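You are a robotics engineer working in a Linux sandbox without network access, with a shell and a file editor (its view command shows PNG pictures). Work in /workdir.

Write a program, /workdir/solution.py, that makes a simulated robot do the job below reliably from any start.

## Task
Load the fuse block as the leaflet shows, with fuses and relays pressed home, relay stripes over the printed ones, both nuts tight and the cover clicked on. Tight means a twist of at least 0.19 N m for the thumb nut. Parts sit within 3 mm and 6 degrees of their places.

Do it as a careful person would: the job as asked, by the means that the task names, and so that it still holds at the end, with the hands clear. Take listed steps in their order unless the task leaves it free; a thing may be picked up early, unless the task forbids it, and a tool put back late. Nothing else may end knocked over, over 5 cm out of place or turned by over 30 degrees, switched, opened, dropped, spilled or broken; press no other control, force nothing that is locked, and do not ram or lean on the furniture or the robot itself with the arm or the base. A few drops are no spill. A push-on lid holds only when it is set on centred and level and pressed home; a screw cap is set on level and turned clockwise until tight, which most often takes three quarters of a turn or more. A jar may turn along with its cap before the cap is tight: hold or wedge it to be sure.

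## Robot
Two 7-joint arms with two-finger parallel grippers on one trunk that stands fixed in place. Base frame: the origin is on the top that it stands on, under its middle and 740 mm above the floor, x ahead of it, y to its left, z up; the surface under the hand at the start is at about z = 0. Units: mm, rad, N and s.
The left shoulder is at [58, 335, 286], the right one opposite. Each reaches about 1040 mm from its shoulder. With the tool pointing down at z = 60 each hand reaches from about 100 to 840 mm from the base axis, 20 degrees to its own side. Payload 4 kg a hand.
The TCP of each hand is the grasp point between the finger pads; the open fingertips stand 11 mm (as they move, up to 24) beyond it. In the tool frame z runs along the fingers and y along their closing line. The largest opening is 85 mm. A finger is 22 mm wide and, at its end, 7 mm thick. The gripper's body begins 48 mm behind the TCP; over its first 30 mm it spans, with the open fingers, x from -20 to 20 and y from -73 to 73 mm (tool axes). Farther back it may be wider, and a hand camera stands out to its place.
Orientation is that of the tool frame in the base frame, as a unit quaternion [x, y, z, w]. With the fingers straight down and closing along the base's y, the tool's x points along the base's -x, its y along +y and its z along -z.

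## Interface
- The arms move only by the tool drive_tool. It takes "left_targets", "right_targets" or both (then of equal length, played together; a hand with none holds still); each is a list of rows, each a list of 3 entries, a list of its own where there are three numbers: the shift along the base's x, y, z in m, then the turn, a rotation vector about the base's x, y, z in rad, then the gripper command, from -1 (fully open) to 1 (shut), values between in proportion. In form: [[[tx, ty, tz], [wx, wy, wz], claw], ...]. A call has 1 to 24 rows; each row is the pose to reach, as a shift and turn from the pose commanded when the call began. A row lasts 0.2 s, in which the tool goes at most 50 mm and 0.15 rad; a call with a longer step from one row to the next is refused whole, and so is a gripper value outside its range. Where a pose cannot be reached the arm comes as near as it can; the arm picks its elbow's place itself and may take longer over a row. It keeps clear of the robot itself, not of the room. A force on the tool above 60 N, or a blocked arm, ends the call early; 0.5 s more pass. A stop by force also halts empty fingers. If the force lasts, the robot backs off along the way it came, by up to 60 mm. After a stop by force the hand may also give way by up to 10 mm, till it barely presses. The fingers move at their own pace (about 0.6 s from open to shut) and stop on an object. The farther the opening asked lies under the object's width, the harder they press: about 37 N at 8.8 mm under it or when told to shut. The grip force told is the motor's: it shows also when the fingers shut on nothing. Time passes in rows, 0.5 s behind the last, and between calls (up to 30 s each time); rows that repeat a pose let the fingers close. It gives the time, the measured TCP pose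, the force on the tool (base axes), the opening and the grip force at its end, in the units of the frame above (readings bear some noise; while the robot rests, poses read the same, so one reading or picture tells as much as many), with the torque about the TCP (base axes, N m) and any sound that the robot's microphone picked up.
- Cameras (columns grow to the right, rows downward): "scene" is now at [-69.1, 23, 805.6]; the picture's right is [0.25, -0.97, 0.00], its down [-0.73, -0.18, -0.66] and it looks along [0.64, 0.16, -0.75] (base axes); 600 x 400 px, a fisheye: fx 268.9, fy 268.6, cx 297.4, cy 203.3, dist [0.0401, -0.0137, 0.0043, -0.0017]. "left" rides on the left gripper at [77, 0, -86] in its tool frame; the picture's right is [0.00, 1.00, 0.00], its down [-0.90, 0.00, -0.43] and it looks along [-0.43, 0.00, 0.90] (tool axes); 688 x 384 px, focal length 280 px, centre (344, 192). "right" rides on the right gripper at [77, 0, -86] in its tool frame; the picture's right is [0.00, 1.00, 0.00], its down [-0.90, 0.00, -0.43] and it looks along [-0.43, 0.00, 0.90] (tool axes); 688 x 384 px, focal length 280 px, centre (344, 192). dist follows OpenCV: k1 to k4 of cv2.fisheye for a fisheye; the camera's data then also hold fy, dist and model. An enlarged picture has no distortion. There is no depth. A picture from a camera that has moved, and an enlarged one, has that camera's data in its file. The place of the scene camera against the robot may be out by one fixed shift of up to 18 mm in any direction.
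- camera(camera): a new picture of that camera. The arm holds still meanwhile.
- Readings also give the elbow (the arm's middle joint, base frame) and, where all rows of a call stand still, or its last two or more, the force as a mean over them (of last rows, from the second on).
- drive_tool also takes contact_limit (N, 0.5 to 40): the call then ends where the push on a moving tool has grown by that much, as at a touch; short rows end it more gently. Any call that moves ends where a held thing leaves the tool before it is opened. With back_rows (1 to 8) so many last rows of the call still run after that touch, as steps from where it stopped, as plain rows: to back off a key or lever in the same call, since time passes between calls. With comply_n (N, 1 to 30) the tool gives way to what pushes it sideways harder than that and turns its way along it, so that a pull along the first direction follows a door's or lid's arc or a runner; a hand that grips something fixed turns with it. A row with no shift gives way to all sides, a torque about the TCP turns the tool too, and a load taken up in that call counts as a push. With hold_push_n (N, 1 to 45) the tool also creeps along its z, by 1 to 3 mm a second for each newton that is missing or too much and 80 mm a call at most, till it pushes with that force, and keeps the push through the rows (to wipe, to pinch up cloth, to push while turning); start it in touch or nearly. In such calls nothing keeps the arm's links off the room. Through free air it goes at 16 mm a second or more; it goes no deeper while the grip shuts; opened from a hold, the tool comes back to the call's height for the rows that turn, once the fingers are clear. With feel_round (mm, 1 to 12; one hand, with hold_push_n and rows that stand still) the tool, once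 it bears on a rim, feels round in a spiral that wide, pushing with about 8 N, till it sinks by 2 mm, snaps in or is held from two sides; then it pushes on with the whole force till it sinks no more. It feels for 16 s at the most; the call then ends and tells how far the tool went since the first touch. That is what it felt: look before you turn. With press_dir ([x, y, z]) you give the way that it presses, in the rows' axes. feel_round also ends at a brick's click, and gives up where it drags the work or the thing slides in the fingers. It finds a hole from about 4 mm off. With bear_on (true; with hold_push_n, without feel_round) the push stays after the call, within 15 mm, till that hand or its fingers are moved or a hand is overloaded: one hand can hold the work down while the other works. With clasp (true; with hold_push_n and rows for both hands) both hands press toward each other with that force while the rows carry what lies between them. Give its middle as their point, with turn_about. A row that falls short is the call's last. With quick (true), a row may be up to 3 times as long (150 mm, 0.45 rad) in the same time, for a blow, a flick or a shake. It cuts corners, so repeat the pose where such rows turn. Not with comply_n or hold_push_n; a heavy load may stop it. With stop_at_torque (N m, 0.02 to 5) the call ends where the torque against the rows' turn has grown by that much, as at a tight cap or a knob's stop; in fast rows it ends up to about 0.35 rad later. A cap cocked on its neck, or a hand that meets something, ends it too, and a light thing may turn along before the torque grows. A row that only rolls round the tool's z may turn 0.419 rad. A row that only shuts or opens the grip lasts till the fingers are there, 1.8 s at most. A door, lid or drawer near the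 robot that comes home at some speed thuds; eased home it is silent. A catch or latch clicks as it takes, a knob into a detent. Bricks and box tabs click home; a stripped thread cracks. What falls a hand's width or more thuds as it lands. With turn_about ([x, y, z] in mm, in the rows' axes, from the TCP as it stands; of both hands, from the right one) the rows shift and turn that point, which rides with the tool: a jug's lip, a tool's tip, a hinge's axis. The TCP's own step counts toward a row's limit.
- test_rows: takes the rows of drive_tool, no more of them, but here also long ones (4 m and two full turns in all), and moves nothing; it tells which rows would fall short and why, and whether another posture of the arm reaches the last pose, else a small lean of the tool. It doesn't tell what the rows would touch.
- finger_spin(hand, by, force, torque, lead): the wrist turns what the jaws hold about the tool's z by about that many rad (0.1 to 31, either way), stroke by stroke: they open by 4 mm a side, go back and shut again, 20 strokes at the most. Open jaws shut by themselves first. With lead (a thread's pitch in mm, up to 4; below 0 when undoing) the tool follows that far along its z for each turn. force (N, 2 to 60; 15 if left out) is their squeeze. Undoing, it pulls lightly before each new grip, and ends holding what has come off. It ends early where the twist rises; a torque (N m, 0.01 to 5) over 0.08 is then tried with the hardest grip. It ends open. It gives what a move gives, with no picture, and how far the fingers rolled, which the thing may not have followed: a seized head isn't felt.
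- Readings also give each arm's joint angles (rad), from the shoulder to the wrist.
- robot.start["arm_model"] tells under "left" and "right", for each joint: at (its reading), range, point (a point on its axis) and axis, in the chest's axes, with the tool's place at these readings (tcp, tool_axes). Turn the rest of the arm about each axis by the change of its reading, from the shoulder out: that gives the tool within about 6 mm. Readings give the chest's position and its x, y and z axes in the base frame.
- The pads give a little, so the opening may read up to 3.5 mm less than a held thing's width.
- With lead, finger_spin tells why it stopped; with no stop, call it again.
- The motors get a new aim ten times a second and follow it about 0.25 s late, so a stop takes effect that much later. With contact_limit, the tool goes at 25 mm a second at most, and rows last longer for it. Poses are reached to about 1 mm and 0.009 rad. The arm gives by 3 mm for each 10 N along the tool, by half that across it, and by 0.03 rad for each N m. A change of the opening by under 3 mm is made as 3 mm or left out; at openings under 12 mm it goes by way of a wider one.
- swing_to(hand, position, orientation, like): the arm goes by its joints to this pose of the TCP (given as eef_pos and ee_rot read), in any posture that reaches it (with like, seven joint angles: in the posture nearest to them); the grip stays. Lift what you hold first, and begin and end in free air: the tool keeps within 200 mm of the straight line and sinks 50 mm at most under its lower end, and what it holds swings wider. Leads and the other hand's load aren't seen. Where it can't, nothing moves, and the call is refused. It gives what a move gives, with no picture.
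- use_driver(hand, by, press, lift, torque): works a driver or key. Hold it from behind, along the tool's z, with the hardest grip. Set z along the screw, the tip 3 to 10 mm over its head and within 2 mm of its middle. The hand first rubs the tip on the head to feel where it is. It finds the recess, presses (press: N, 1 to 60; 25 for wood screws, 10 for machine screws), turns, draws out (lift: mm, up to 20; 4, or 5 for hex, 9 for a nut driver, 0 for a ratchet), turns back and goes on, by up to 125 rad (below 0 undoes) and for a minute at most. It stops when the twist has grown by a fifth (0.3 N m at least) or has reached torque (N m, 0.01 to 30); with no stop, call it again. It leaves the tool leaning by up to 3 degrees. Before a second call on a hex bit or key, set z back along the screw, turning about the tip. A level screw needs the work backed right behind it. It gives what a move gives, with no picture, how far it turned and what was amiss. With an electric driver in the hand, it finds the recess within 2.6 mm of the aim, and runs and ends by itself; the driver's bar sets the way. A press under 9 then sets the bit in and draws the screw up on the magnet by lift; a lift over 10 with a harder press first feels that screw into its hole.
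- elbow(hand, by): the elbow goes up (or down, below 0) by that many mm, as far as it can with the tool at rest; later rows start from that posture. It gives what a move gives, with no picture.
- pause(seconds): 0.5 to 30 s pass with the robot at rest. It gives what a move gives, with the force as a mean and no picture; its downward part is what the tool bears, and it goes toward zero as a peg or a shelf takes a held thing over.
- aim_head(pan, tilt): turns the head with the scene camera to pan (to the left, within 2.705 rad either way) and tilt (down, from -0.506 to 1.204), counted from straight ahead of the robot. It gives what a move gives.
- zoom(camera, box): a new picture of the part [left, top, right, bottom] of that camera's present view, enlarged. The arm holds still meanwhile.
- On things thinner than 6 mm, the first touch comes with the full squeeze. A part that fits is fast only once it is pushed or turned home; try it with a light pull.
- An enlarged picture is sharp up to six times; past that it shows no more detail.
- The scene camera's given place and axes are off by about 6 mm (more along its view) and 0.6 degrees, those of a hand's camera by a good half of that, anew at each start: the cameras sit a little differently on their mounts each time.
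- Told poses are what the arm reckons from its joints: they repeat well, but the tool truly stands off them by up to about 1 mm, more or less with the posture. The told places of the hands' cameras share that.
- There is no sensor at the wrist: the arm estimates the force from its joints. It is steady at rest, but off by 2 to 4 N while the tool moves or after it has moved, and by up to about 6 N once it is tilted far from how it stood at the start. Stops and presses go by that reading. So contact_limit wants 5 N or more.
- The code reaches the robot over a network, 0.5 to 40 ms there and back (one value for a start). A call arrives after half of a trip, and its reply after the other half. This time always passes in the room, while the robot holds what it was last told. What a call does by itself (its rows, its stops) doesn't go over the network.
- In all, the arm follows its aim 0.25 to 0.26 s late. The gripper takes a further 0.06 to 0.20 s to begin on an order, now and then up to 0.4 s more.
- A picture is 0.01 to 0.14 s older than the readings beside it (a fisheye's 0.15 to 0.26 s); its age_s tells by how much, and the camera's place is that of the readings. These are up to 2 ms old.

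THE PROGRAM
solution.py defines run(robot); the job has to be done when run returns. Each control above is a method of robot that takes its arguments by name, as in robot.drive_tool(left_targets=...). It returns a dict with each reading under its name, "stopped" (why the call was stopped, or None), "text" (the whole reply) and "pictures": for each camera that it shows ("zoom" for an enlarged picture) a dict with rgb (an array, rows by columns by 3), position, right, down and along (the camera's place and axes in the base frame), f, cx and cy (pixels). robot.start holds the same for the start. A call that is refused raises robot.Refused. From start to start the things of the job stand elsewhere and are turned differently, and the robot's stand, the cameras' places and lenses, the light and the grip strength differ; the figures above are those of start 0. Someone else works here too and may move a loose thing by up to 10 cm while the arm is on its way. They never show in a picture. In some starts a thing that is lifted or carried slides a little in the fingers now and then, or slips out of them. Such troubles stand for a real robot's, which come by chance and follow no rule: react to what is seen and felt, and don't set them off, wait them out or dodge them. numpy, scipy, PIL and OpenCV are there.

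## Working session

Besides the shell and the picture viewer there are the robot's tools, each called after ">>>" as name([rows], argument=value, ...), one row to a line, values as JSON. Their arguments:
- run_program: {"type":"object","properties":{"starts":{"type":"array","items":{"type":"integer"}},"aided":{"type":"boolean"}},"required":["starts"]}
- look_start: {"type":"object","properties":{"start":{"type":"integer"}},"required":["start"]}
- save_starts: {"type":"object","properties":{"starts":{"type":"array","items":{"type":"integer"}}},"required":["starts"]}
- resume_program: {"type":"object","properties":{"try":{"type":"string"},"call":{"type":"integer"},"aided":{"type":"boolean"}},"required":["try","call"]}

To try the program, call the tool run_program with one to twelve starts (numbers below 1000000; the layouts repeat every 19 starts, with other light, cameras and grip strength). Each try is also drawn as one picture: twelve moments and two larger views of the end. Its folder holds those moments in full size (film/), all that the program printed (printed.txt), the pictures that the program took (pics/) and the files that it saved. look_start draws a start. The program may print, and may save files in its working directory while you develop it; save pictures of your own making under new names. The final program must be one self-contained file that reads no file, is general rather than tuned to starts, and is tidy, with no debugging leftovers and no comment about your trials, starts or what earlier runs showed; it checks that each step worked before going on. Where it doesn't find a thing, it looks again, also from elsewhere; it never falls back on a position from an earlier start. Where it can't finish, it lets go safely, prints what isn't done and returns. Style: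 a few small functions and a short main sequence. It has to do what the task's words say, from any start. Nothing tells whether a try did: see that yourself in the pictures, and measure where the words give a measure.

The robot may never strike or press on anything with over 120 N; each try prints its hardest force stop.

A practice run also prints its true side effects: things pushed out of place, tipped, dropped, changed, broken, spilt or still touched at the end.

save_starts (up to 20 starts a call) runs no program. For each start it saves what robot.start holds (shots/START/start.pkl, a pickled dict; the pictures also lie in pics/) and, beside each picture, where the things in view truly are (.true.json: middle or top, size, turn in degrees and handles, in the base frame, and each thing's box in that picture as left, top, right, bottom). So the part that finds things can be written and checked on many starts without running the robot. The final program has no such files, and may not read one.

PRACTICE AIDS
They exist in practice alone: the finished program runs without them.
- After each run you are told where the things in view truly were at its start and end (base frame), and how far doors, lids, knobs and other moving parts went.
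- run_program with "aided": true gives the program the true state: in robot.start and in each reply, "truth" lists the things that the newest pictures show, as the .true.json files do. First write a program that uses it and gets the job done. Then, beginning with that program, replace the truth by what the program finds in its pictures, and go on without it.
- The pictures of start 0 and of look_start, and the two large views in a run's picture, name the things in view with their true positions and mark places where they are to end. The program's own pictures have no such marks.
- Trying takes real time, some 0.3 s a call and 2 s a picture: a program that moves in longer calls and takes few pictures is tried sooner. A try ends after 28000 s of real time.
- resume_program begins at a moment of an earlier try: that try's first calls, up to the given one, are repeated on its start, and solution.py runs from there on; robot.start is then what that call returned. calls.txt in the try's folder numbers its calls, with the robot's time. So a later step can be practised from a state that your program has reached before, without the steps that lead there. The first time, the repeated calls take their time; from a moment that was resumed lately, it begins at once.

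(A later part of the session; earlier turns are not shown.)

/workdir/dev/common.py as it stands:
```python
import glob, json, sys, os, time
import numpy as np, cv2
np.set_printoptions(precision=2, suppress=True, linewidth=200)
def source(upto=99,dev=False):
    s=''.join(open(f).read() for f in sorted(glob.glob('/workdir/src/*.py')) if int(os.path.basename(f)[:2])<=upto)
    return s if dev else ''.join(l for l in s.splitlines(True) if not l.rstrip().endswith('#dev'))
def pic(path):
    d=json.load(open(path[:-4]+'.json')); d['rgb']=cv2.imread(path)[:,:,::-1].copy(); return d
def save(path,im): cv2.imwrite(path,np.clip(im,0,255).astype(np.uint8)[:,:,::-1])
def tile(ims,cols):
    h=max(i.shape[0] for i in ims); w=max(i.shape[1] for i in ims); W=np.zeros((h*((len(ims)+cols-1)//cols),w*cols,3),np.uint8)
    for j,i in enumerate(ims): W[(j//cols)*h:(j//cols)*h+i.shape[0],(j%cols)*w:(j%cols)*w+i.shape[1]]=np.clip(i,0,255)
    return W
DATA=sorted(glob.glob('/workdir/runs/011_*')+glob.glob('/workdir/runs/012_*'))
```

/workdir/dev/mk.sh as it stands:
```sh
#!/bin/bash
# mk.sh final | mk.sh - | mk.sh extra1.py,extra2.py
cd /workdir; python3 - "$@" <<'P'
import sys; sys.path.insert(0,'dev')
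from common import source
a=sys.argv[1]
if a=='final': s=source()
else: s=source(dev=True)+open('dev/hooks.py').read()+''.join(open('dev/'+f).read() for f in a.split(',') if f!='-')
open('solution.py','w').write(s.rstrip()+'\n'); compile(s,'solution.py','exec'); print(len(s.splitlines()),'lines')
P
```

```bash
cd /workdir && cat src/70_*
```

```text
# ---------------------------------------------------------------- choosing grips

Grip = namedtuple("Grip", "tool width")               # the tool's pose in the part's frame
Plan = namedtuple("Plan", "arm pose grip margin landing sighting")
STROKE = 26.0                                         # degrees either way that keep the fingers off the link
FINGER = 11.0                                         # half the width of a finger


def upward(pose):
    """The part's axis that points up."""
    index = np.abs(pose[2, :3]).argmax()
    return np.eye(3)[index] * np.sign(pose[2, index])


def pinch(kind, up, across, flip, lean=0.0, shared=False):
    """A grip from above. A shared one leaves the part's top end to the other hand."""
    along, sine = np.cross(across, up), np.sin(lean * DEG)
    heights, sides = kind.corners @ up, kind.corners @ across
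    level = kind.tips if up[2] > 0 else (kind.solids[0].corners @ up).max() - (10 if up[2] else 14)
    level = max(level, heights.min() + 1 + FINGER * abs(sine))
    centre = Z * (max(kind.tips - FINGER, 0) - 4) if shared else kind.middle
    tip = up * level + across * (sides.min() + sides.max()) / 2 + along * (centre @ along - np.clip(16 * sine, -8.5, 8.5))
    z = -up * np.cos(lean * DEG) - along * sine
    return Grip(frame(tip - z * fingertip(np.ptp(sides)), z, flip * along), np.ptp(sides))


def poke(point, lean, azimuth, roll):
    """The pose in which the shut fingertips touch the point, leaning toward the azimuth (degrees)."""
    out = heading(azimuth * DEG)
    tool = frame(point, -out * np.sin(lean * DEG) - Z * np.cos(lean * DEG), out) @ spin(roll)
    tips = place(tool, list(product((-FINGER, FINGER), (-7, 7), [fingertip(0)])))
    return shift(*point - tips[tips[:, 2] < tips[:, 2].min() + 1].mean(0)) @ tool


def laden(kind, grip):
    """Balls that fill the open hand and the part in it."""
    return np.vstack([hand_balls(min(grip.width + 12, 85)), balls(place(inverse(grip.tool), kind.corners), 0)])


def seating(bench, arm, step, grip):
    """The turn on its seat at which the arm can seat a part in this grip, or None."""
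    tools = {angle: bench.block @ step.seat @ spin(angle) @ grip.tool for angle in step.kind.turns if angle % 180 == 0}
    options = [angle for angle, tool in tools.items() if arm.reaches(tool, laden(step.kind, grip))]
    return min(options, key=lambda angle: abs(arm.kinematics.solve(tools[angle])[6]), default=None)


def free_spots(bench, near, radius):
    """Points on the table: first the near ones with so much bare table all round, then tighter ones."""
    points = Grid((80, -500), (560, 520), 30).points(0).reshape(-1, 3)
    lack = np.maximum(radius - BENCH_MAP.read(bench.space, points), 0)
    return points[np.argsort(length(points - near) + 30 * lack)]


def takes(bench, arm, step, giver):
    """The arm's grips for seating a part that it gets from the giver's grip, the better view first."""
    grips = [pinch(step.kind, Z, Y, flip) for flip in (1, -1)]
    grips.sort(key=lambda grip: -grip.tool[:3, 0] @ giver[:3, 2])
    return [grip for grip in grips if seating(bench, arm, step, grip) is not None]


def meeting(bench, arm, step, grip, near):
    """A pose of the part, over bare table if it can be, at which the other hand can take it.

    The hands meet in a V, or head on and higher up if the part lay upside down.
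    """
    camera, fingers = grip.tool[:3, 0], grip.tool[:3, 2]
    down, height = (-camera, 220) if fingers[2] > 0.5 else (fingers - Z, 130)
    hands, points = frame(np.zeros(3), down, fingers + Z), free_spots(bench, near, 60)
    for take in takes(bench, arm.other, step, grip.tool):
        for point, angle in product([*points[:60:2], *points[60::5]], (0, 30, -30)):
            pose = frame(point + height * Z, -Z, heading((angle - 90 * arm.side) * DEG)) @ inverse(hands)
            joints = arm.posture(pose @ grip.tool, laden(step.kind, grip))
            if joints is not None and all(
                    arm.other.posture(pose @ shift(z=back) @ take.tool, hand_balls(take.width + 14), joints)
                    is not None for back in (0, 50)):
                return pose
    return None


def direct_grips(kind, pose):
    """Grips that lead to the seat without putting the part down, each with the part's pose."""
    up = upward(pose)
    if up[2] > 0:
        return [(pose @ spin(angle), pinch(kind, up, Y, flip))
                for angle in kind.turns if angle < 180 for flip in (1, -1)]
    across = X if up[2] else np.cross(Z, up)
    if across[0] or kind.tips >= FINGER:
        return [(pose, pinch(kind, up, across, flip, shared=True)) for flip in (1, -1)]
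    return []


def leads_on(bench, arm, step, pose, grip):
    """Whether the arm can take the part so, and it or the other arm can then seat it."""
    key = arm.name, grip.tool.round(2).tobytes()
    if key not in bench.answers:
        way = seating(bench, arm, step, grip) if upward(pose)[2] > 0 else meeting(bench, arm, step, grip, pose[:3, 3])
        bench.answers[key] = way is not None
    return bench.answers[key] and arm.reaches(pose @ grip.tool, laden(step.kind, grip))


def landing(bench, arm, step, pose, grip):
    """A pose on bare table where the arm can put the part for a better grip, or None."""
    kind, shape = step.kind, laden(step.kind, grip)
    for point, angle in product(free_spots(bench, pose[:3, 3], 50)[:120:2], range(0, 360, 45)):
        spot = resting(kind.solids, upward(pose), point, angle)
        low = np.array([ball[:3] for ball in moved(spot @ grip.tool, shape) if ball[2] - ball[3] < 50])
        if BENCH_MAP.read(bench.space, low).min() > 20 and arm.reaches(spot @ grip.tool, shape) and any(
                leads_on(bench, taker, step, *each) for taker in bench.arms for each in direct_grips(kind, spot)):
            return spot
    return None


def catches(bench, tool, width, opening):
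    """Whether the fingers would meet a part on the block, while open or as they shut."""
    points = [(x, side * y, fingertip(width) - back) for x in np.linspace(-FINGER, FINGER, 5) for side in (-1, 1)
              for y in (width / 2 - 3, opening / 2, opening / 2 + 7) for back in (0, 4, 10, 18)]
    return bench.depth(place(tool, points), bench.parts()) > 1.2


def crowding(kind, sighting, tool, opening):
    """The area of other things under the open fingers."""
    top = sighting.top
    taken = (top.layer("bare") < 0.01).astype(np.uint8)
    own, fingers = np.zeros_like(taken), np.zeros_like(taken)
    for solid in kind.solids:
        paint(own, top.shadow(solid, sighting.pose), 1)
    for side in (-1, 1):
        corners = place(tool, [(x, side * (opening / 2 + y), fingertip(opening) - back)
                               for x in (-FINGER, FINGER) for y, back in ((0, 0), (8, 0), (14, 12), (18, 22))])
        corners = corners[corners[:, 2] < max(corners[:, 2].min() + 11, 28)]
        paint(fingers, cv2.convexHull(top.grid.pixels(corners).astype(np.float32))[:, 0], 1)
    return (taken & fingers & (1 - cv2.dilate(own, np.ones((5, 5))))).sum() * top.grid.cell ** 2


def untried(bench, tool):
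    """Whether the fingers have not failed in this pose before, either way round."""
    apart = [gap(tool @ spin(angle), other) for other in bench.blocked for angle in (0, 180)]
    return all(distance > 8 or angle > 0.2 for distance, angle in apart)


def nearest_arms(bench, sighting):
    return sorted(bench.arms, key=lambda arm: length(sighting.pose[:3, 3] - arm.kinematics.foot))


def plans(bench, step, sighting, tolerance):
    """Ways to take the part, best first: straight to its seat, or by way of a better place."""
    kind, up, arms = step.kind, upward(sighting.pose), nearest_arms(bench, sighting)

    def roomy(options):
        for (pose, grip), margin in product(options, (6, 3)):
            tool, opening = pose @ grip.tool, grip.width + 2 * margin
            if opening < 85 and untried(bench, tool) and not catches(bench, tool, grip.width, opening) and (
                    sighting.level or crowding(kind, sighting, tool, opening) <= tolerance):
                yield pose, grip, margin

    for arm, (pose, grip, margin) in product(arms, roomy(direct_grips(kind, sighting.pose))):
        if leads_on(bench, arm, step, pose, grip):
            yield Plan(arm, pose, grip, margin, None, sighting)
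    for lean in (0, 15, -15, 30, -30, 45, -45):
        options = [(sighting.pose, pinch(kind, up, across, flip, lean)) for across in (Y, X, Z)
                   if across @ up == 0 and (across[2] == 0 or abs(lean) < 20) for flip in (1, -1)]
        for arm, (pose, grip, margin) in product(arms, roomy(options)):
            if arm.reaches(pose @ grip.tool, laden(kind, grip)):
                spot = landing(bench, arm, step, pose, grip)
                if spot is not None:
                    yield Plan(arm, pose, grip, margin, spot, sighting)


def drags(bench, kind, sighting):
    """Ways to slide a hemmed-in part out to barer table, under the shut fingertips."""
    pose, shape, patch = sighting.pose, hand_balls(0), square(np.zeros(3), 1, 0.1).points(0)
    crown = np.append(place(pose, kind.middle)[:2], place(pose, kind.solids[0].corners)[:, 2].max())

    def bareness(move, radius):
        points = crown + move + radius * patch[length(patch) < 1]
        return np.any([top.grid.read(top.layer("bare"), points) > 0.01 for top in (sighting.top, bench.top)], 0).mean()

    def merit(move):
        aloof = min(ramp(length(crown + move - arm.kinematics.foot), 90, 150) for arm in bench.arms)
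        return 0.5 * aloof + bareness(move, 45) + sum(bareness(share * move, 20) for share in (0.4, 0.7, 1))

    moves = sorted((60 * heading(angle * DEG) for angle in range(0, 360, 20)), key=merit, reverse=True)
    for lean, arm, azimuth, roll in product((0, 20, 35, 45), nearest_arms(bench, sighting),
                                            range(0, 360, 30), (0, 180, 90, 270)):
        tool = poke(crown, lean, azimuth, roll)
        if not 0 < sighting.level < 15 and untried(bench, tool) and arm.reaches(tool, shape):
            for move in moves[:4]:
                if arm.reaches(shift(*move) @ tool, shape):
                    yield Plan(arm, pose, Grip(inverse(pose) @ tool, 0), 0, shift(*move) @ pose, sighting)


def choose(bench, step):
    """A plan for fetching the step's part: with the fingers well clear of other things, if it can be."""
    loose = sum(each.kind is step.kind and each not in bench.placed for stage in STAGES for each in stage)
    seen = []
    for sighting in islice(sightings(bench, step.kind), loose):
        seen.append(sighting)
        for plan in plans(bench, step, sighting, 15):
            return plan
        if sighting.level:
            break
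    for tolerance, sighting in product((60, None, 150, 400), seen[::-1]):
        for plan in plans(bench, step, sighting, tolerance) if tolerance else drags(bench, step.kind, sighting):
            return plan
    bench.blocked.clear()
    raise Trouble("the part cannot be taken" if seen else "the part is not in sight")


def on_nut(step, flip, angle=0.0, lift=0.0):
    """The tool's pose for turning a nut, in the block's frame. It is set off a little from the link's body."""
    away = np.sign(step.seat[0, 3] - np.mean(STUDS, 0)[0])
    return step.seat @ spin(angle) @ shift(3 * away, 0, lift - NUT.tips) @ pinch(NUT, Z, Y, flip).tool


def teamwork(bench, step):
    """The arm that is to turn a nut, its flip, and the pose in which the other hand holds the block down."""
    for arm, flip in product(sorted(bench.arms, key=lambda arm: -arm.side * bench.block[1, 0]), (-1, 1)):
        strokes = [arm.posture(bench.block @ on_nut(step, flip, angle, lift), hand_balls(36))
                   for angle, lift in ((-STROKE - 5, 0), (0, 0), (STROKE + 5, 0), (0, 70))]
        if any(joints is None for joints in strokes) or np.ptp(strokes, axis=0).max() > 1.5:
            continue
        for lean, azimuth, roll in product((30, 15), (180, 140, 220), (0, 180, 90, 270)):
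            hold = bench.block @ poke(np.array([*SOCKETS[0], 57]), lean, azimuth, roll)
            if all(arm.other.posture(pose, hand_balls(0) + (0, 0, 0, 10), joints) is not None
                   for joints in strokes for pose in (shift(z=-10) @ hold, shift(z=50) @ hold)):
                return arm, flip, hold
    raise Trouble("the nut is out of reach")
```

```bash
cd /workdir && cat src/80_* src/90_*
```

```text
# ---------------------------------------------------------------- handling parts

Placing = namedtuple("Placing", "arm tool width clicks")    # the grip in the block's frame; clicks heard before
SWAYS = (0, 1.5, -1.5, -3, 0, 3, 0)


def squeeze(arm, kind, grip):
    """Shuts the fingers on a part with full force."""
    if abs(arm.grip(grip.width - 12) - grip.width) > 4:
        raise Trouble("the fingers missed the part")
    arm.load = balls(place(inverse(grip.tool), kind.corners), 0)


def release(arm, width, away=50.0):
    """Opens the fingers a little and draws them back."""
    arm.grip(width + 11)
    arm.load = arm.load[:0]
    arm.line(arm.aim @ shift(z=-away))


def approach(bench, kind, plan):
    """Measures a resting part from close by, and brings the fingers down to it."""
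    arm, grip, sighting = plan.arm, plan.grip, plan.sighting
    bench.blocked.append(plan.pose @ grip.tool)
    arm.other.park()
    arm.width = grip.width + 2 * plan.margin
    arm.travel(shift(z=55) @ plan.pose @ grip.tool)
    middle, yaw = place(plan.pose, kind.middle), 120 / kind.size
    views = [arm.look(middle, 50 + kind.size)]
    pose, quality = measure(kind, plan.pose, views, (2.5, 2.5, 0.5, 0.3, 0.3, yaw), None, arm.fingers())
    if sighting.level or quality < 0.55:
        screens = arm.fingers()
        arm.line(shift(z=15) @ arm.aim @ shift(x=-40))
        views.append(arm.look(middle, 50 + kind.size))
        pose, quality = measure(kind, plan.pose, views, (3, 3, 5, 2 * yaw, 2 * yaw, yaw), None, screens)
    note_fit("pick", kind, pose, views[0], quality, len(views), pose[2, :3])  #dev
    if quality < (0.45 if sighting.trust < 1 else 0.3):
        raise Trouble("the part is no longer there")
    goal = (pose if quality > 0.45 else plan.pose) @ grip.tool
    arm.go(shift(z=42) @ goal)
    arm.line(goal, step=5, contact_limit=8)
    if gap(arm.pose, goal)[0] > (3.5 if grip.width else 9):
        raise Trouble("the fingers came down on something")


def pick(bench, kind, plan):
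    """Takes a resting part and lifts it."""
    approach(bench, kind, plan)
    squeeze(plan.arm, kind, plan.grip)
    bench.blocked.pop()
    plan.arm.line(raised(plan.arm.aim, plan.arm.shape), step=20)


def drag(bench, kind, plan):
    """Slides a part over the table, with the fingertips pressed on it."""
    arm = plan.arm
    approach(bench, kind, plan)
    arm.push(10, 5, press_dir=[0, 0, -1])
    if height_over(arm, plan.pose @ plan.grip.tool) < -5:
        raise Trouble("the fingers missed the part")
    note("drag", arm.pose[:3, 3], arm.reading("ft_force"))  #dev
    arm.line(nudged(arm.aim, (plan.landing - plan.pose)[:3, 3]), step=4, hold_push_n=10, press_dir=[0, 0, -1])
    note("dragged", arm.pose[:3, 3], arm.reading("ft_force"))  #dev
    arm.line(shift(z=50) @ arm.aim)


def put_down(arm, tool):
    """Lowers the held part on to the table."""
    arm.travel(shift(z=20) @ tool)
    arm.line(shift(z=-1) @ tool, step=2, contact_limit=6)
    arm.grip(arm.opening + 12)
    arm.load = arm.load[:0]
    arm.line(shift(z=50) @ arm.aim)


def in_hand(kind, tool, grip, views, screens, depth=2.5):
    """Where a held part truly is: it may have slid or tipped between the pads."""
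    best = (None, -1.0)
    for drop, tip, slide in product((0, 7, 14), (0, 14, -14), (0, 6, -6)):
        guess = tool @ shift(x=slide, z=15) @ turn(Y * tip * DEG) @ shift(z=drop - 15) @ inverse(grip.tool)
        spread = (2.5, 1.5, depth, 0.7, 70 / kind.size, 0.7)
        pose, quality = measure(kind, guess, views, spread, tool, screens)
        best = max(best, (pose, quality - 0.1 * bool(tip) - 0.04 * bool(slide) - 0.12 * bool(drop)), key=lambda each: each[1])
        if best[1] > 0.7:
            break
    note_fit("in hand", kind, best[0], views[0], best[1], (grip.tool @ inverse(tool) @ best[0]), screens=screens)  #dev
    if best[1] < 0.35:
        raise Trouble("the part is not where it should be in the fingers")
    return best[0]


def by_stripe(pose, view):
    """The relay's pose, turned so that its stripe lies on the white."""
    stripe = np.linspace((-11, 10.5, 26), (11, 10.5, 26), 12)
    return max((pose @ spin(angle) for angle in (0, 90, 180, 270)),
               key=lambda each: np.median(sample(view.rgb, view.project(place(each, stripe))[None])))


def hand_over(bench, giver, step, grip):
    """Passes a lying part to the other hand, which takes it by its top. Gives that hand's grip."""
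    taker, kind = giver.other, step.kind
    pose = meeting(bench, giver, step, grip, giver.pose[:3, 3])
    if pose is None:
        raise Trouble("the hands cannot meet")
    giver.travel(pose @ grip.tool)
    options = [take for take in takes(bench, taker, step, grip.tool)
               if taker.posture(pose @ take.tool, hand_balls(take.width + 14), giver.joints) is not None]
    if not options:
        raise Trouble("the hands cannot meet")
    take = options[0]
    taker.width = take.width + 14
    taker.travel(pose @ shift(z=45) @ take.tool)
    views = [taker.look(place(pose, kind.middle), 80)]
    screens = giver.fingers() + taker.fingers()
    taker.line(taker.aim @ shift(x=-45))
    views.append(taker.look(place(pose, kind.middle), 80))
    pose = in_hand(kind, giver.pose, grip, views, screens)
    if kind is RELAY:
        pose = by_stripe(pose, views[0])
    taker.line(pose @ shift(z=45) @ take.tool)
    taker.line(pose @ shift(z=25) @ take.tool)
    taker.line(pose @ take.tool, step=5, contact_limit=8)
    if gap(taker.pose, pose @ take.tool)[0] > 4:
        taker.line(pose @ shift(z=45) @ take.tool)
        raise Trouble("the hands touched")
    squeeze(taker, kind, take)
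    release(giver, grip.width)
    giver.park()
    return take


def sight_seat(bench, arm, step, part):
    """Looks at the seat, with the step's part at that pose, and measures the block anew. Gives the view."""
    point, solids = step.seat[:3, 3], BLOCK + bench.parts(step)
    screens = arm.fingers() + arm.other.fingers() + screens_of(step.kind.solids, part)
    view = arm.look(place(bench.block @ step.seat, step.kind.middle), 90 + step.kind.size)
    pose, quality = fit_block(solids, [view], bench.block, screens, point)
    if quality < 0.7:
        farther = bench.search_block(solids, [view], bench.block, 18, range(-9, 10, 3), screens)
        pose, quality = farther if farther[1] > quality + 0.1 else (pose, quality)
    note_block(bench, pose, view, quality, screens, solids)  #dev
    if quality < 0.45:
        raise Trouble("the block is no longer there")
    bench.block = shift(*place(pose, point) - place(levelled(pose), point)) @ levelled(pose)
    return view


def take_aim(bench, arm, step, grip, on_rim=False):
    """Measures the block and the held part in one picture. Gives the grip as it truly is.

    One picture cannot tell how deep the part sits in the fingers; resting on the rim does.
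    """
    view = sight_seat(bench, arm, step, arm.pose @ inverse(grip.tool))
    if on_rim:
        error = (arm.pose @ inverse(grip.tool) - bench.block @ step.seat)[2, 3] - step.kind.rim
        grip = Grip(shift(z=np.clip(error, -4.5, 6)) @ grip.tool, grip.width)
    part = in_hand(step.kind, arm.pose, grip, [view], arm.fingers(), 0.1 if on_rim else 0.8)
    return Grip(inverse(part) @ arm.pose, grip.width)


def height_over(arm, goal):
    return (arm.pose - goal)[2, 3]


def press(arm, force, sways=()):
    """Pushes the held part down till it clicks, or up to the force; then sways it by so many mm in turn.

    Under load the arm gives sideways, which would tip the part, so each step steers the tool back.
    """
    line, clicks = arm.pose, arm.clicks

    def step(sway):
        aside = ((line @ shift(x=sway) - arm.pose)[:3, 3] + 0.3 * arm.reading("ft_force")) * (1, 1, 0)
        down = np.clip(0.5 * (force + 2 - arm.reading("ft_force")[2]), -1, 3)
        arm.play([nudged(arm.aim, aside - down * Z)] * 2)
        if sway: note("  step", sway, (arm.pose - line)[:3, 3], arm.reading("ft_force"), (arm.aim - line)[:3, 3], arm.clicks - clicks)  #dev

    for _ in range(12):
        if arm.clicks == clicks and arm.reading("ft_force")[2] < force:
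            step(0)
    for sway in sways:
        if arm.clicks == clicks:
            step(sway)
    arm.line(nudged(arm.aim, (arm.pose - arm.aim)[:3, 3]))


def goes_home(arm, kind, goal, touch, clicks):
    """Presses a part that seems past the rim. It is in if it has clicked, is low, or sank since it touched."""
    gate, sunk = kind.gate, min(touch, kind.rim + 2) - 2.5
    if kind.press and arm.clicks == clicks and height_over(arm, goal) < max(gate, sunk):
        press(arm, kind.press, SWAYS)
        gate = min(gate, 5.5)
        note("pressed", arm.clicks - clicks, (arm.pose - goal)[:3, 3], arm.reading("ft_force"))  #dev
    return arm.clicks > clicks or height_over(arm, goal) < max(gate, sunk)


def goes_in(arm, kind, goal, start):
    """Lowers the part from the start height and pushes it. Tells whether it is in."""
    clicks = arm.clicks
    arm.line(shift(z=start) @ goal, step=4, rest=1, contact_limit=9)
    if height_over(arm, goal) > start + 4:
        raise Trouble("something lies in the way")
    arm.line(shift(z=-3) @ goal, step=2, contact_limit=6)
    touch = height_over(arm, goal)
    if touch > 2:
        press(arm, 11)
    note("touch", touch, (arm.pose - goal)[:3, 3], arm.reading("ft_force"))  #dev
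    return goes_home(arm, kind, goal, touch, clicks)


def insert(bench, arm, step, grip, seat):
    """Brings the held part over its seat and puts it in, feeling round if it must."""
    kind, clicks = step.kind, arm.clicks
    hover = 58 - seat[2, 3] - kind.corners[:, 2].min()
    arm.travel(shift(z=hover) @ bench.block @ seat @ grip.tool)
    for _ in range(4):
        grip = take_aim(bench, arm, step, grip)
        goal = bench.block @ seat @ grip.tool
        arm.go(shift(z=hover) @ goal)
        if goes_in(arm, kind, goal, min(kind.rim + 14, hover)):
            return
        grip = take_aim(bench, arm, step, grip, on_rim=True)
        goal = bench.block @ seat @ grip.tool
        arm.line(shift(z=5) @ arm.aim, step=3)
        if goes_in(arm, kind, goal, height_over(arm, goal)):
            return
        arm.push(11, feel_round=3)
        note("felt", (arm.pose - goal)[:3, 3], arm.reading("ft_force"))  #dev
        if goes_home(arm, kind, goal, 0, clicks):
            return
        arm.line(shift(z=hover - height_over(arm, goal)) @ arm.aim, step=8)
    raise Trouble("the part does not go in")


def seat_height(bench, arm, step):
    """How far above its seat the step's part is seen to sit."""
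    view = sight_seat(bench, arm, step, bench.block @ step.seat)
    seat = bench.block @ step.seat
    screens = bench.loaded(step) + arm.fingers() + screens_of(BLOCK[:2], bench.block)
    pose, quality = measure(step.kind, seat, [view], (0.1, 0.1, 3, 0.1, 0.1, 0.1), None, screens)
    note_fit("seated", step.kind, pose, view, quality, inverse(seat) @ pose, screens=screens)  #dev
    if quality < 0.4:
        del bench.placed[step]
        raise Trouble("the part is not in its seat")
    return (pose - seat)[2, 3]


def seat_part(bench, arm, step, grip):
    """Seats the held part and lets go of it. From here on it counts as placed, till a look says otherwise."""
    angle = seating(bench, arm, step, grip)
    if angle is None:
        raise Trouble("the seat is out of reach")
    bench.placed[step] = Placing(arm, step.seat @ spin(angle) @ grip.tool, grip.width, arm.clicks)
    insert(bench, arm, step, grip, step.seat @ spin(angle))
    release(arm, grip.width, 45)


def finish(bench, step):
    """Checks a placed part by sight, and presses or screws it down as far as it needs."""
    arm, tool, width, clicks = bench.placed[step]
    if gap(arm.pose, shift(z=45) @ bench.block @ tool)[0] > 25:
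        arm.width = width + 11
        arm.travel(shift(z=45) @ bench.block @ tool)
    height = seat_height(bench, arm, step)
    if step.kind is NUT and height < 3:
        return tighten(bench, step)
    if step.kind.press and (height > 2.5 or arm.clicks == clicks):
        arm.line(shift(z=45) @ bench.block @ tool)
        arm.line(shift(z=max(height, 0) + 3) @ bench.block @ tool, step=5, contact_limit=8)
        arm.grip(width - 12)
        press(arm, step.kind.press + 6, SWAYS)
        release(arm, width, 45)
        height = seat_height(bench, arm, step)
    if height > (1.8 if step.kind.press and arm.clicks == clicks else 2.5):
        raise Trouble("the part is not home")


def stroke(arm, block, step, flip):
    """Turns a nut by one stroke while pushing on it. Gives how far the hand sank meanwhile."""
    arm.line(block @ on_nut(step, flip, STROKE), step=6, swing=0.14)
    if arm.grip(14) < 21:
        raise Trouble("the fingers missed the nut")
    arm.line(block @ on_nut(step, flip, STROKE, -6))
    before = arm.pose
    push = arm.reading("ft_force")[2]  #dev
    arm.line(block @ on_nut(step, flip, -STROKE, -6), swing=0.07, rest=1)
    sunk = -height_over(arm, before)
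    note("stroke", sunk, height_over(arm, arm.aim), push, arm.reading("ft_force"), arm.reading("moment")[2], arm.other.reading("ft_force"))  #dev
    arm.grip(35)
    return sunk


def tighten(bench, step):
    """Screws a nut down while the other hand holds the block.

    The pads slide on the nut only at a twist well over the one asked for, and as they slide the
    hand's push makes it sink. The nut is tight when they go on doing so, long after it is seen to be down.
    """
    arm, flip, hold = teamwork(bench, step)
    arm.other.park()
    arm.width, arm.other.width = 35, 0
    arm.travel(bench.block @ on_nut(step, flip, 0, 45))
    arm.other.travel(hold)
    arm.other.push(25, 8, press_dir=[0, 0, -1], bear_on=True)
    note("holder", arm.other.name, flip, arm.other.pose[:3, 3] - hold[:3, 3], arm.other.reading("ft_force"))  #dev
    block, down, slid = shift(), 0, 0
    for _ in range(18):
        arm.line(bench.block @ on_nut(step, flip, 0, 40))
        down += seat_height(bench, arm, step) < -4.5
        if down > 3 and slid > 1:
            arm.other.line(shift(z=40) @ arm.other.aim)
            return
        block = bench.block if gap(block @ step.seat, bench.block @ step.seat)[0] > 3.5 else block
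        arm.line(block @ on_nut(step, flip, STROKE, 25))
        slid = slid + 1 if np.median([stroke(arm, block, step, flip) for _ in range(6)]) > 1.5 else 0
        arm.line(shift(z=25) @ arm.aim)
    raise Trouble("the nut does not come tight")


# ---------------------------------------------------------------- the sequence

def attempt(bench, step):
    """Fetches and seats one part. Tells whether it is in; it may only have got to a better place."""
    bench.survey()
    if step not in bench.placed:
        plan = choose(bench, step)
        note_plan(step, plan)  #dev
        arm, grip = plan.arm, plan.grip
        if not grip.width:
            drag(bench, step.kind, plan)
            return False
        pick(bench, step.kind, plan)
        if plan.landing is not None:
            put_down(arm, plan.landing @ grip.tool)
            return False
        if upward(plan.pose)[2] < 1:
            arm, grip = arm.other, hand_over(bench, arm, step, grip)
        seat_part(bench, arm, step, grip)
    finish(bench, step)
    return True


def lay_down(bench, arm):
    """Lays what the hand holds on bare table."""
    shape, room = arm.shape, max(50, length(arm.load[:, :2]).max() + 10)
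    for point, angle in product(free_spots(bench, arm.aim[:3, 3], room), range(0, 360, 45)):
        tool = raised(frame(point - 50 * Z, -Z, heading(angle * DEG)), shape, 0)
        if arm.reaches(tool, shape):
            return put_down(arm, tool)


def let_go(bench):
    """Frees the hands, an empty one first, and parks them."""
    for arm in sorted(bench.arms, key=lambda arm: len(arm.load)):
        with suppress(Trouble):
            if len(arm.load) and arm.opening > arm.width + 5:
                lay_down(bench, arm)
            elif gap(arm.pose, arm.parking)[0] > 10:
                release(arm, arm.opening, 40)
            arm.park()


def complete(bench, stage):
    """Does the steps of a stage in turn, and comes back to those that fail. Tells whether all are done."""
    for step, _ in product(stage * 2, range(8)):
        if _S.get(step, 0) > 3: continue  #dev
        try:
            if step not in bench.seated and attempt(bench, step):
                bench.seated.append(step)
        except Trouble as trouble:
            print(f"{step.name}: {trouble}")
            _S[step] = _S.get(step, 0) + (2 if "in sight" in str(trouble) else 0.6)  #dev
            bench.lost += [arm.aim[:3, 3] * (1, 1, 0) for arm in bench.arms if len(arm.load)]
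            let_go(bench)
    return True  #dev
    return all(step in bench.seated for step in stage)


def run(robot):
    bench = Bench(robot)
    try:
        bench.calibrate()
        all(complete(bench, stage) for stage in STAGES)
    except Trouble as trouble:
        print(trouble)
    let_go(bench)
    missing = [step.name for stage in STAGES for step in stage if step not in bench.seated]
    print("Not done: " + ", ".join(missing) if missing else "The fuse block is loaded.")
```

```bash
cd /workdir && dev/mk.sh - && cat dev/hooks.py && cat dev/t42.py | head -60 && nproc && df -h /workdir | tail -1
```

```text
1831 lines

# ---- development hooks
import time as _time
np.set_printoptions(precision=2, suppress=True, linewidth=250)
_S={'n':0,'calls':0,'truth':None,'t':0,'k':0}
_LOG=open('log.txt','w')
def note(*a):
    print('[%d|%.0f]'%(_S['calls'],_S['t']),*[round(x,2) if isinstance(x,float) else x for x in a],file=_LOG,flush=True)
_print=print
def print(*a,**k):
    _print(*a,**k)
    if 'file' not in k: note('PRINT',*a)
def note_call(arm,control,reply):
    _S['t']=reply.get('time_s',_S['t'])
    if 'truth' in reply: _S['truth']=reply['truth']
    extra=[l for l in reply['text'].splitlines() if not l.split(':')[0].startswith(('left_','right_','chest','head','time_s','truth','left joints','right joints','stops so far'))]
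    if control!='zoom' and (reply['stopped'] or any(extra)): note('  call',arm.name,control,' | '.join(extra).replace('the force on the tool changed by as much as was asked; the commanded pose now lies on the row\'s line, as far along as the tool got','CONTACT')[:260])
def _save(tag,im):
    _S['n']+=1; name='d%03d_%s.jpg'%(_S['n'],tag.replace(' ','')); cv2.imwrite(name,np.clip(im,0,255).astype(np.uint8)[:,:,::-1]); return name[:4]
def _overlay(view,solids,pose,screens=()):
    im=np.clip(view.rgb,0,255).astype(np.uint8)
    try: p,n,o=edge_points(solids,pose,view,screens,1.5)
    except ValueError: return im
    for a in view.project(p): cv2.circle(im,tuple((a*16).astype(int).tolist()),14,(255,0,255),-1,cv2.LINE_AA,4)
    return im
def _short(x):
    return np.append(x[:3,3],np.degrees(rotation_between(np.eye(4),x))).round(1) if getattr(x,'shape',0)==(4,4) else x
def note_fit(tag,kind,pose,view,q,*more,screens=()):
    note(tag,_save(tag,_overlay(view,kind.solids,pose,screens)),'q',float(q),'at',place(pose,kind.middle).round(1),'up',upward(pose),*[_short(m) for m in more])
def note_block(bench,pose,view,q,screens,solids):
    note('block',_save('block',_overlay(view,solids,pose,screens)),'q',float(q),_short(inverse(bench.block)@pose))
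def note_survey(bench,views):
    t=bench.top; im=t.rgb*(.35+.65*t.seen[...,None]); note('survey',_save('survey',np.rot90(im)[:,::-1]),_short(bench.block),'cpu',_time.process_time())
def note_plan(step,plan):
    note('PLAN',step.name,plan.arm.name,'w',plan.grip.width,'m',plan.margin,'z',(plan.pose@plan.grip.tool)[:3,2],'landing',None if plan.landing is None else (plan.landing[:3,3].round(),upward(plan.landing)))
class _Count:
    def __init__(s,r): s._r=r
    def __getattr__(s,k):
        f=getattr(s._r,k)
        if k in('start','Refused'): return f
        def g(**a):
            _S['calls']+=1; return f(**a)
        return g
_run=run
def run(robot): _run(_Count(robot))
import sys,time; sys.path.insert(0,'/workdir/dev')
from off import *
import off
off.note=lambda *a:None
def which(R,c):
    """the arm whose posture explains the picture"""
    tool=View(pic(R.P[R.call(c)])).told@inverse(CAMERA); b=R.b
    l=[l for l in R.L if '] examine' in l and R.num(l)==c]
    pt=np.array(re.search(r'at \[([^\]]*)\]',l[0]).group(1).split(),float)*(1,1,0) if l else tool[:3,3]*(1,1,0)
    arms=sorted(b.arms,key=lambda a:abs(length(pt-a.kinematics.foot)-380))
    return next((a for a in arms if a.posture(tool,hand_balls(85)) is not None),arms[0]),pt
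def pair(R,c1,c2,kind,placed,ims):
    b=R.survey(c1,placed); a2,_=which(R,c2); v2=R.view(c2,a2); a1,pt=which(R,c1); v1=R.view(c1,a1)
    off.look_at=lambda *a:(a1,v1); a1.step_aside=lambda:None; a1.look=lambda *a:v2
    t=time.time(); s=examine(b,kind,pt,5); print('  ->',c1,c2,a1.name,a2.name,'baseline',length(v1.eye-v2.eye).round(),s and (round(s.level,1),round(s.trust,2)),round(time.time()-t,1),'s')
    if s: ims+=[overlay(v,kind.solids,s.pose) for v in (v1,v2)]
    return s
if __name__=='__main__':
    ims=[]
    R=Run('045_start59'); pair(R,793,852,RELAY,11,ims); pair(R,852,820,RELAY,11,ims)
    R=Run('045_start66')
    for c1,c2 in ((1105,1120),(1123,1138),(1157,1205)): pair(R,c1,c2,LINK,12,ims)
    for c1,c2 in ((3435,3473),(3442,3624),(3517,3591),(3597,3709)): pair(R,c1,c2,PULLER,list(range(12))+[13],ims)
    sheet(ims,4,0.56)
2
/dev/vda        252G  8.6G   73G  11% /
```

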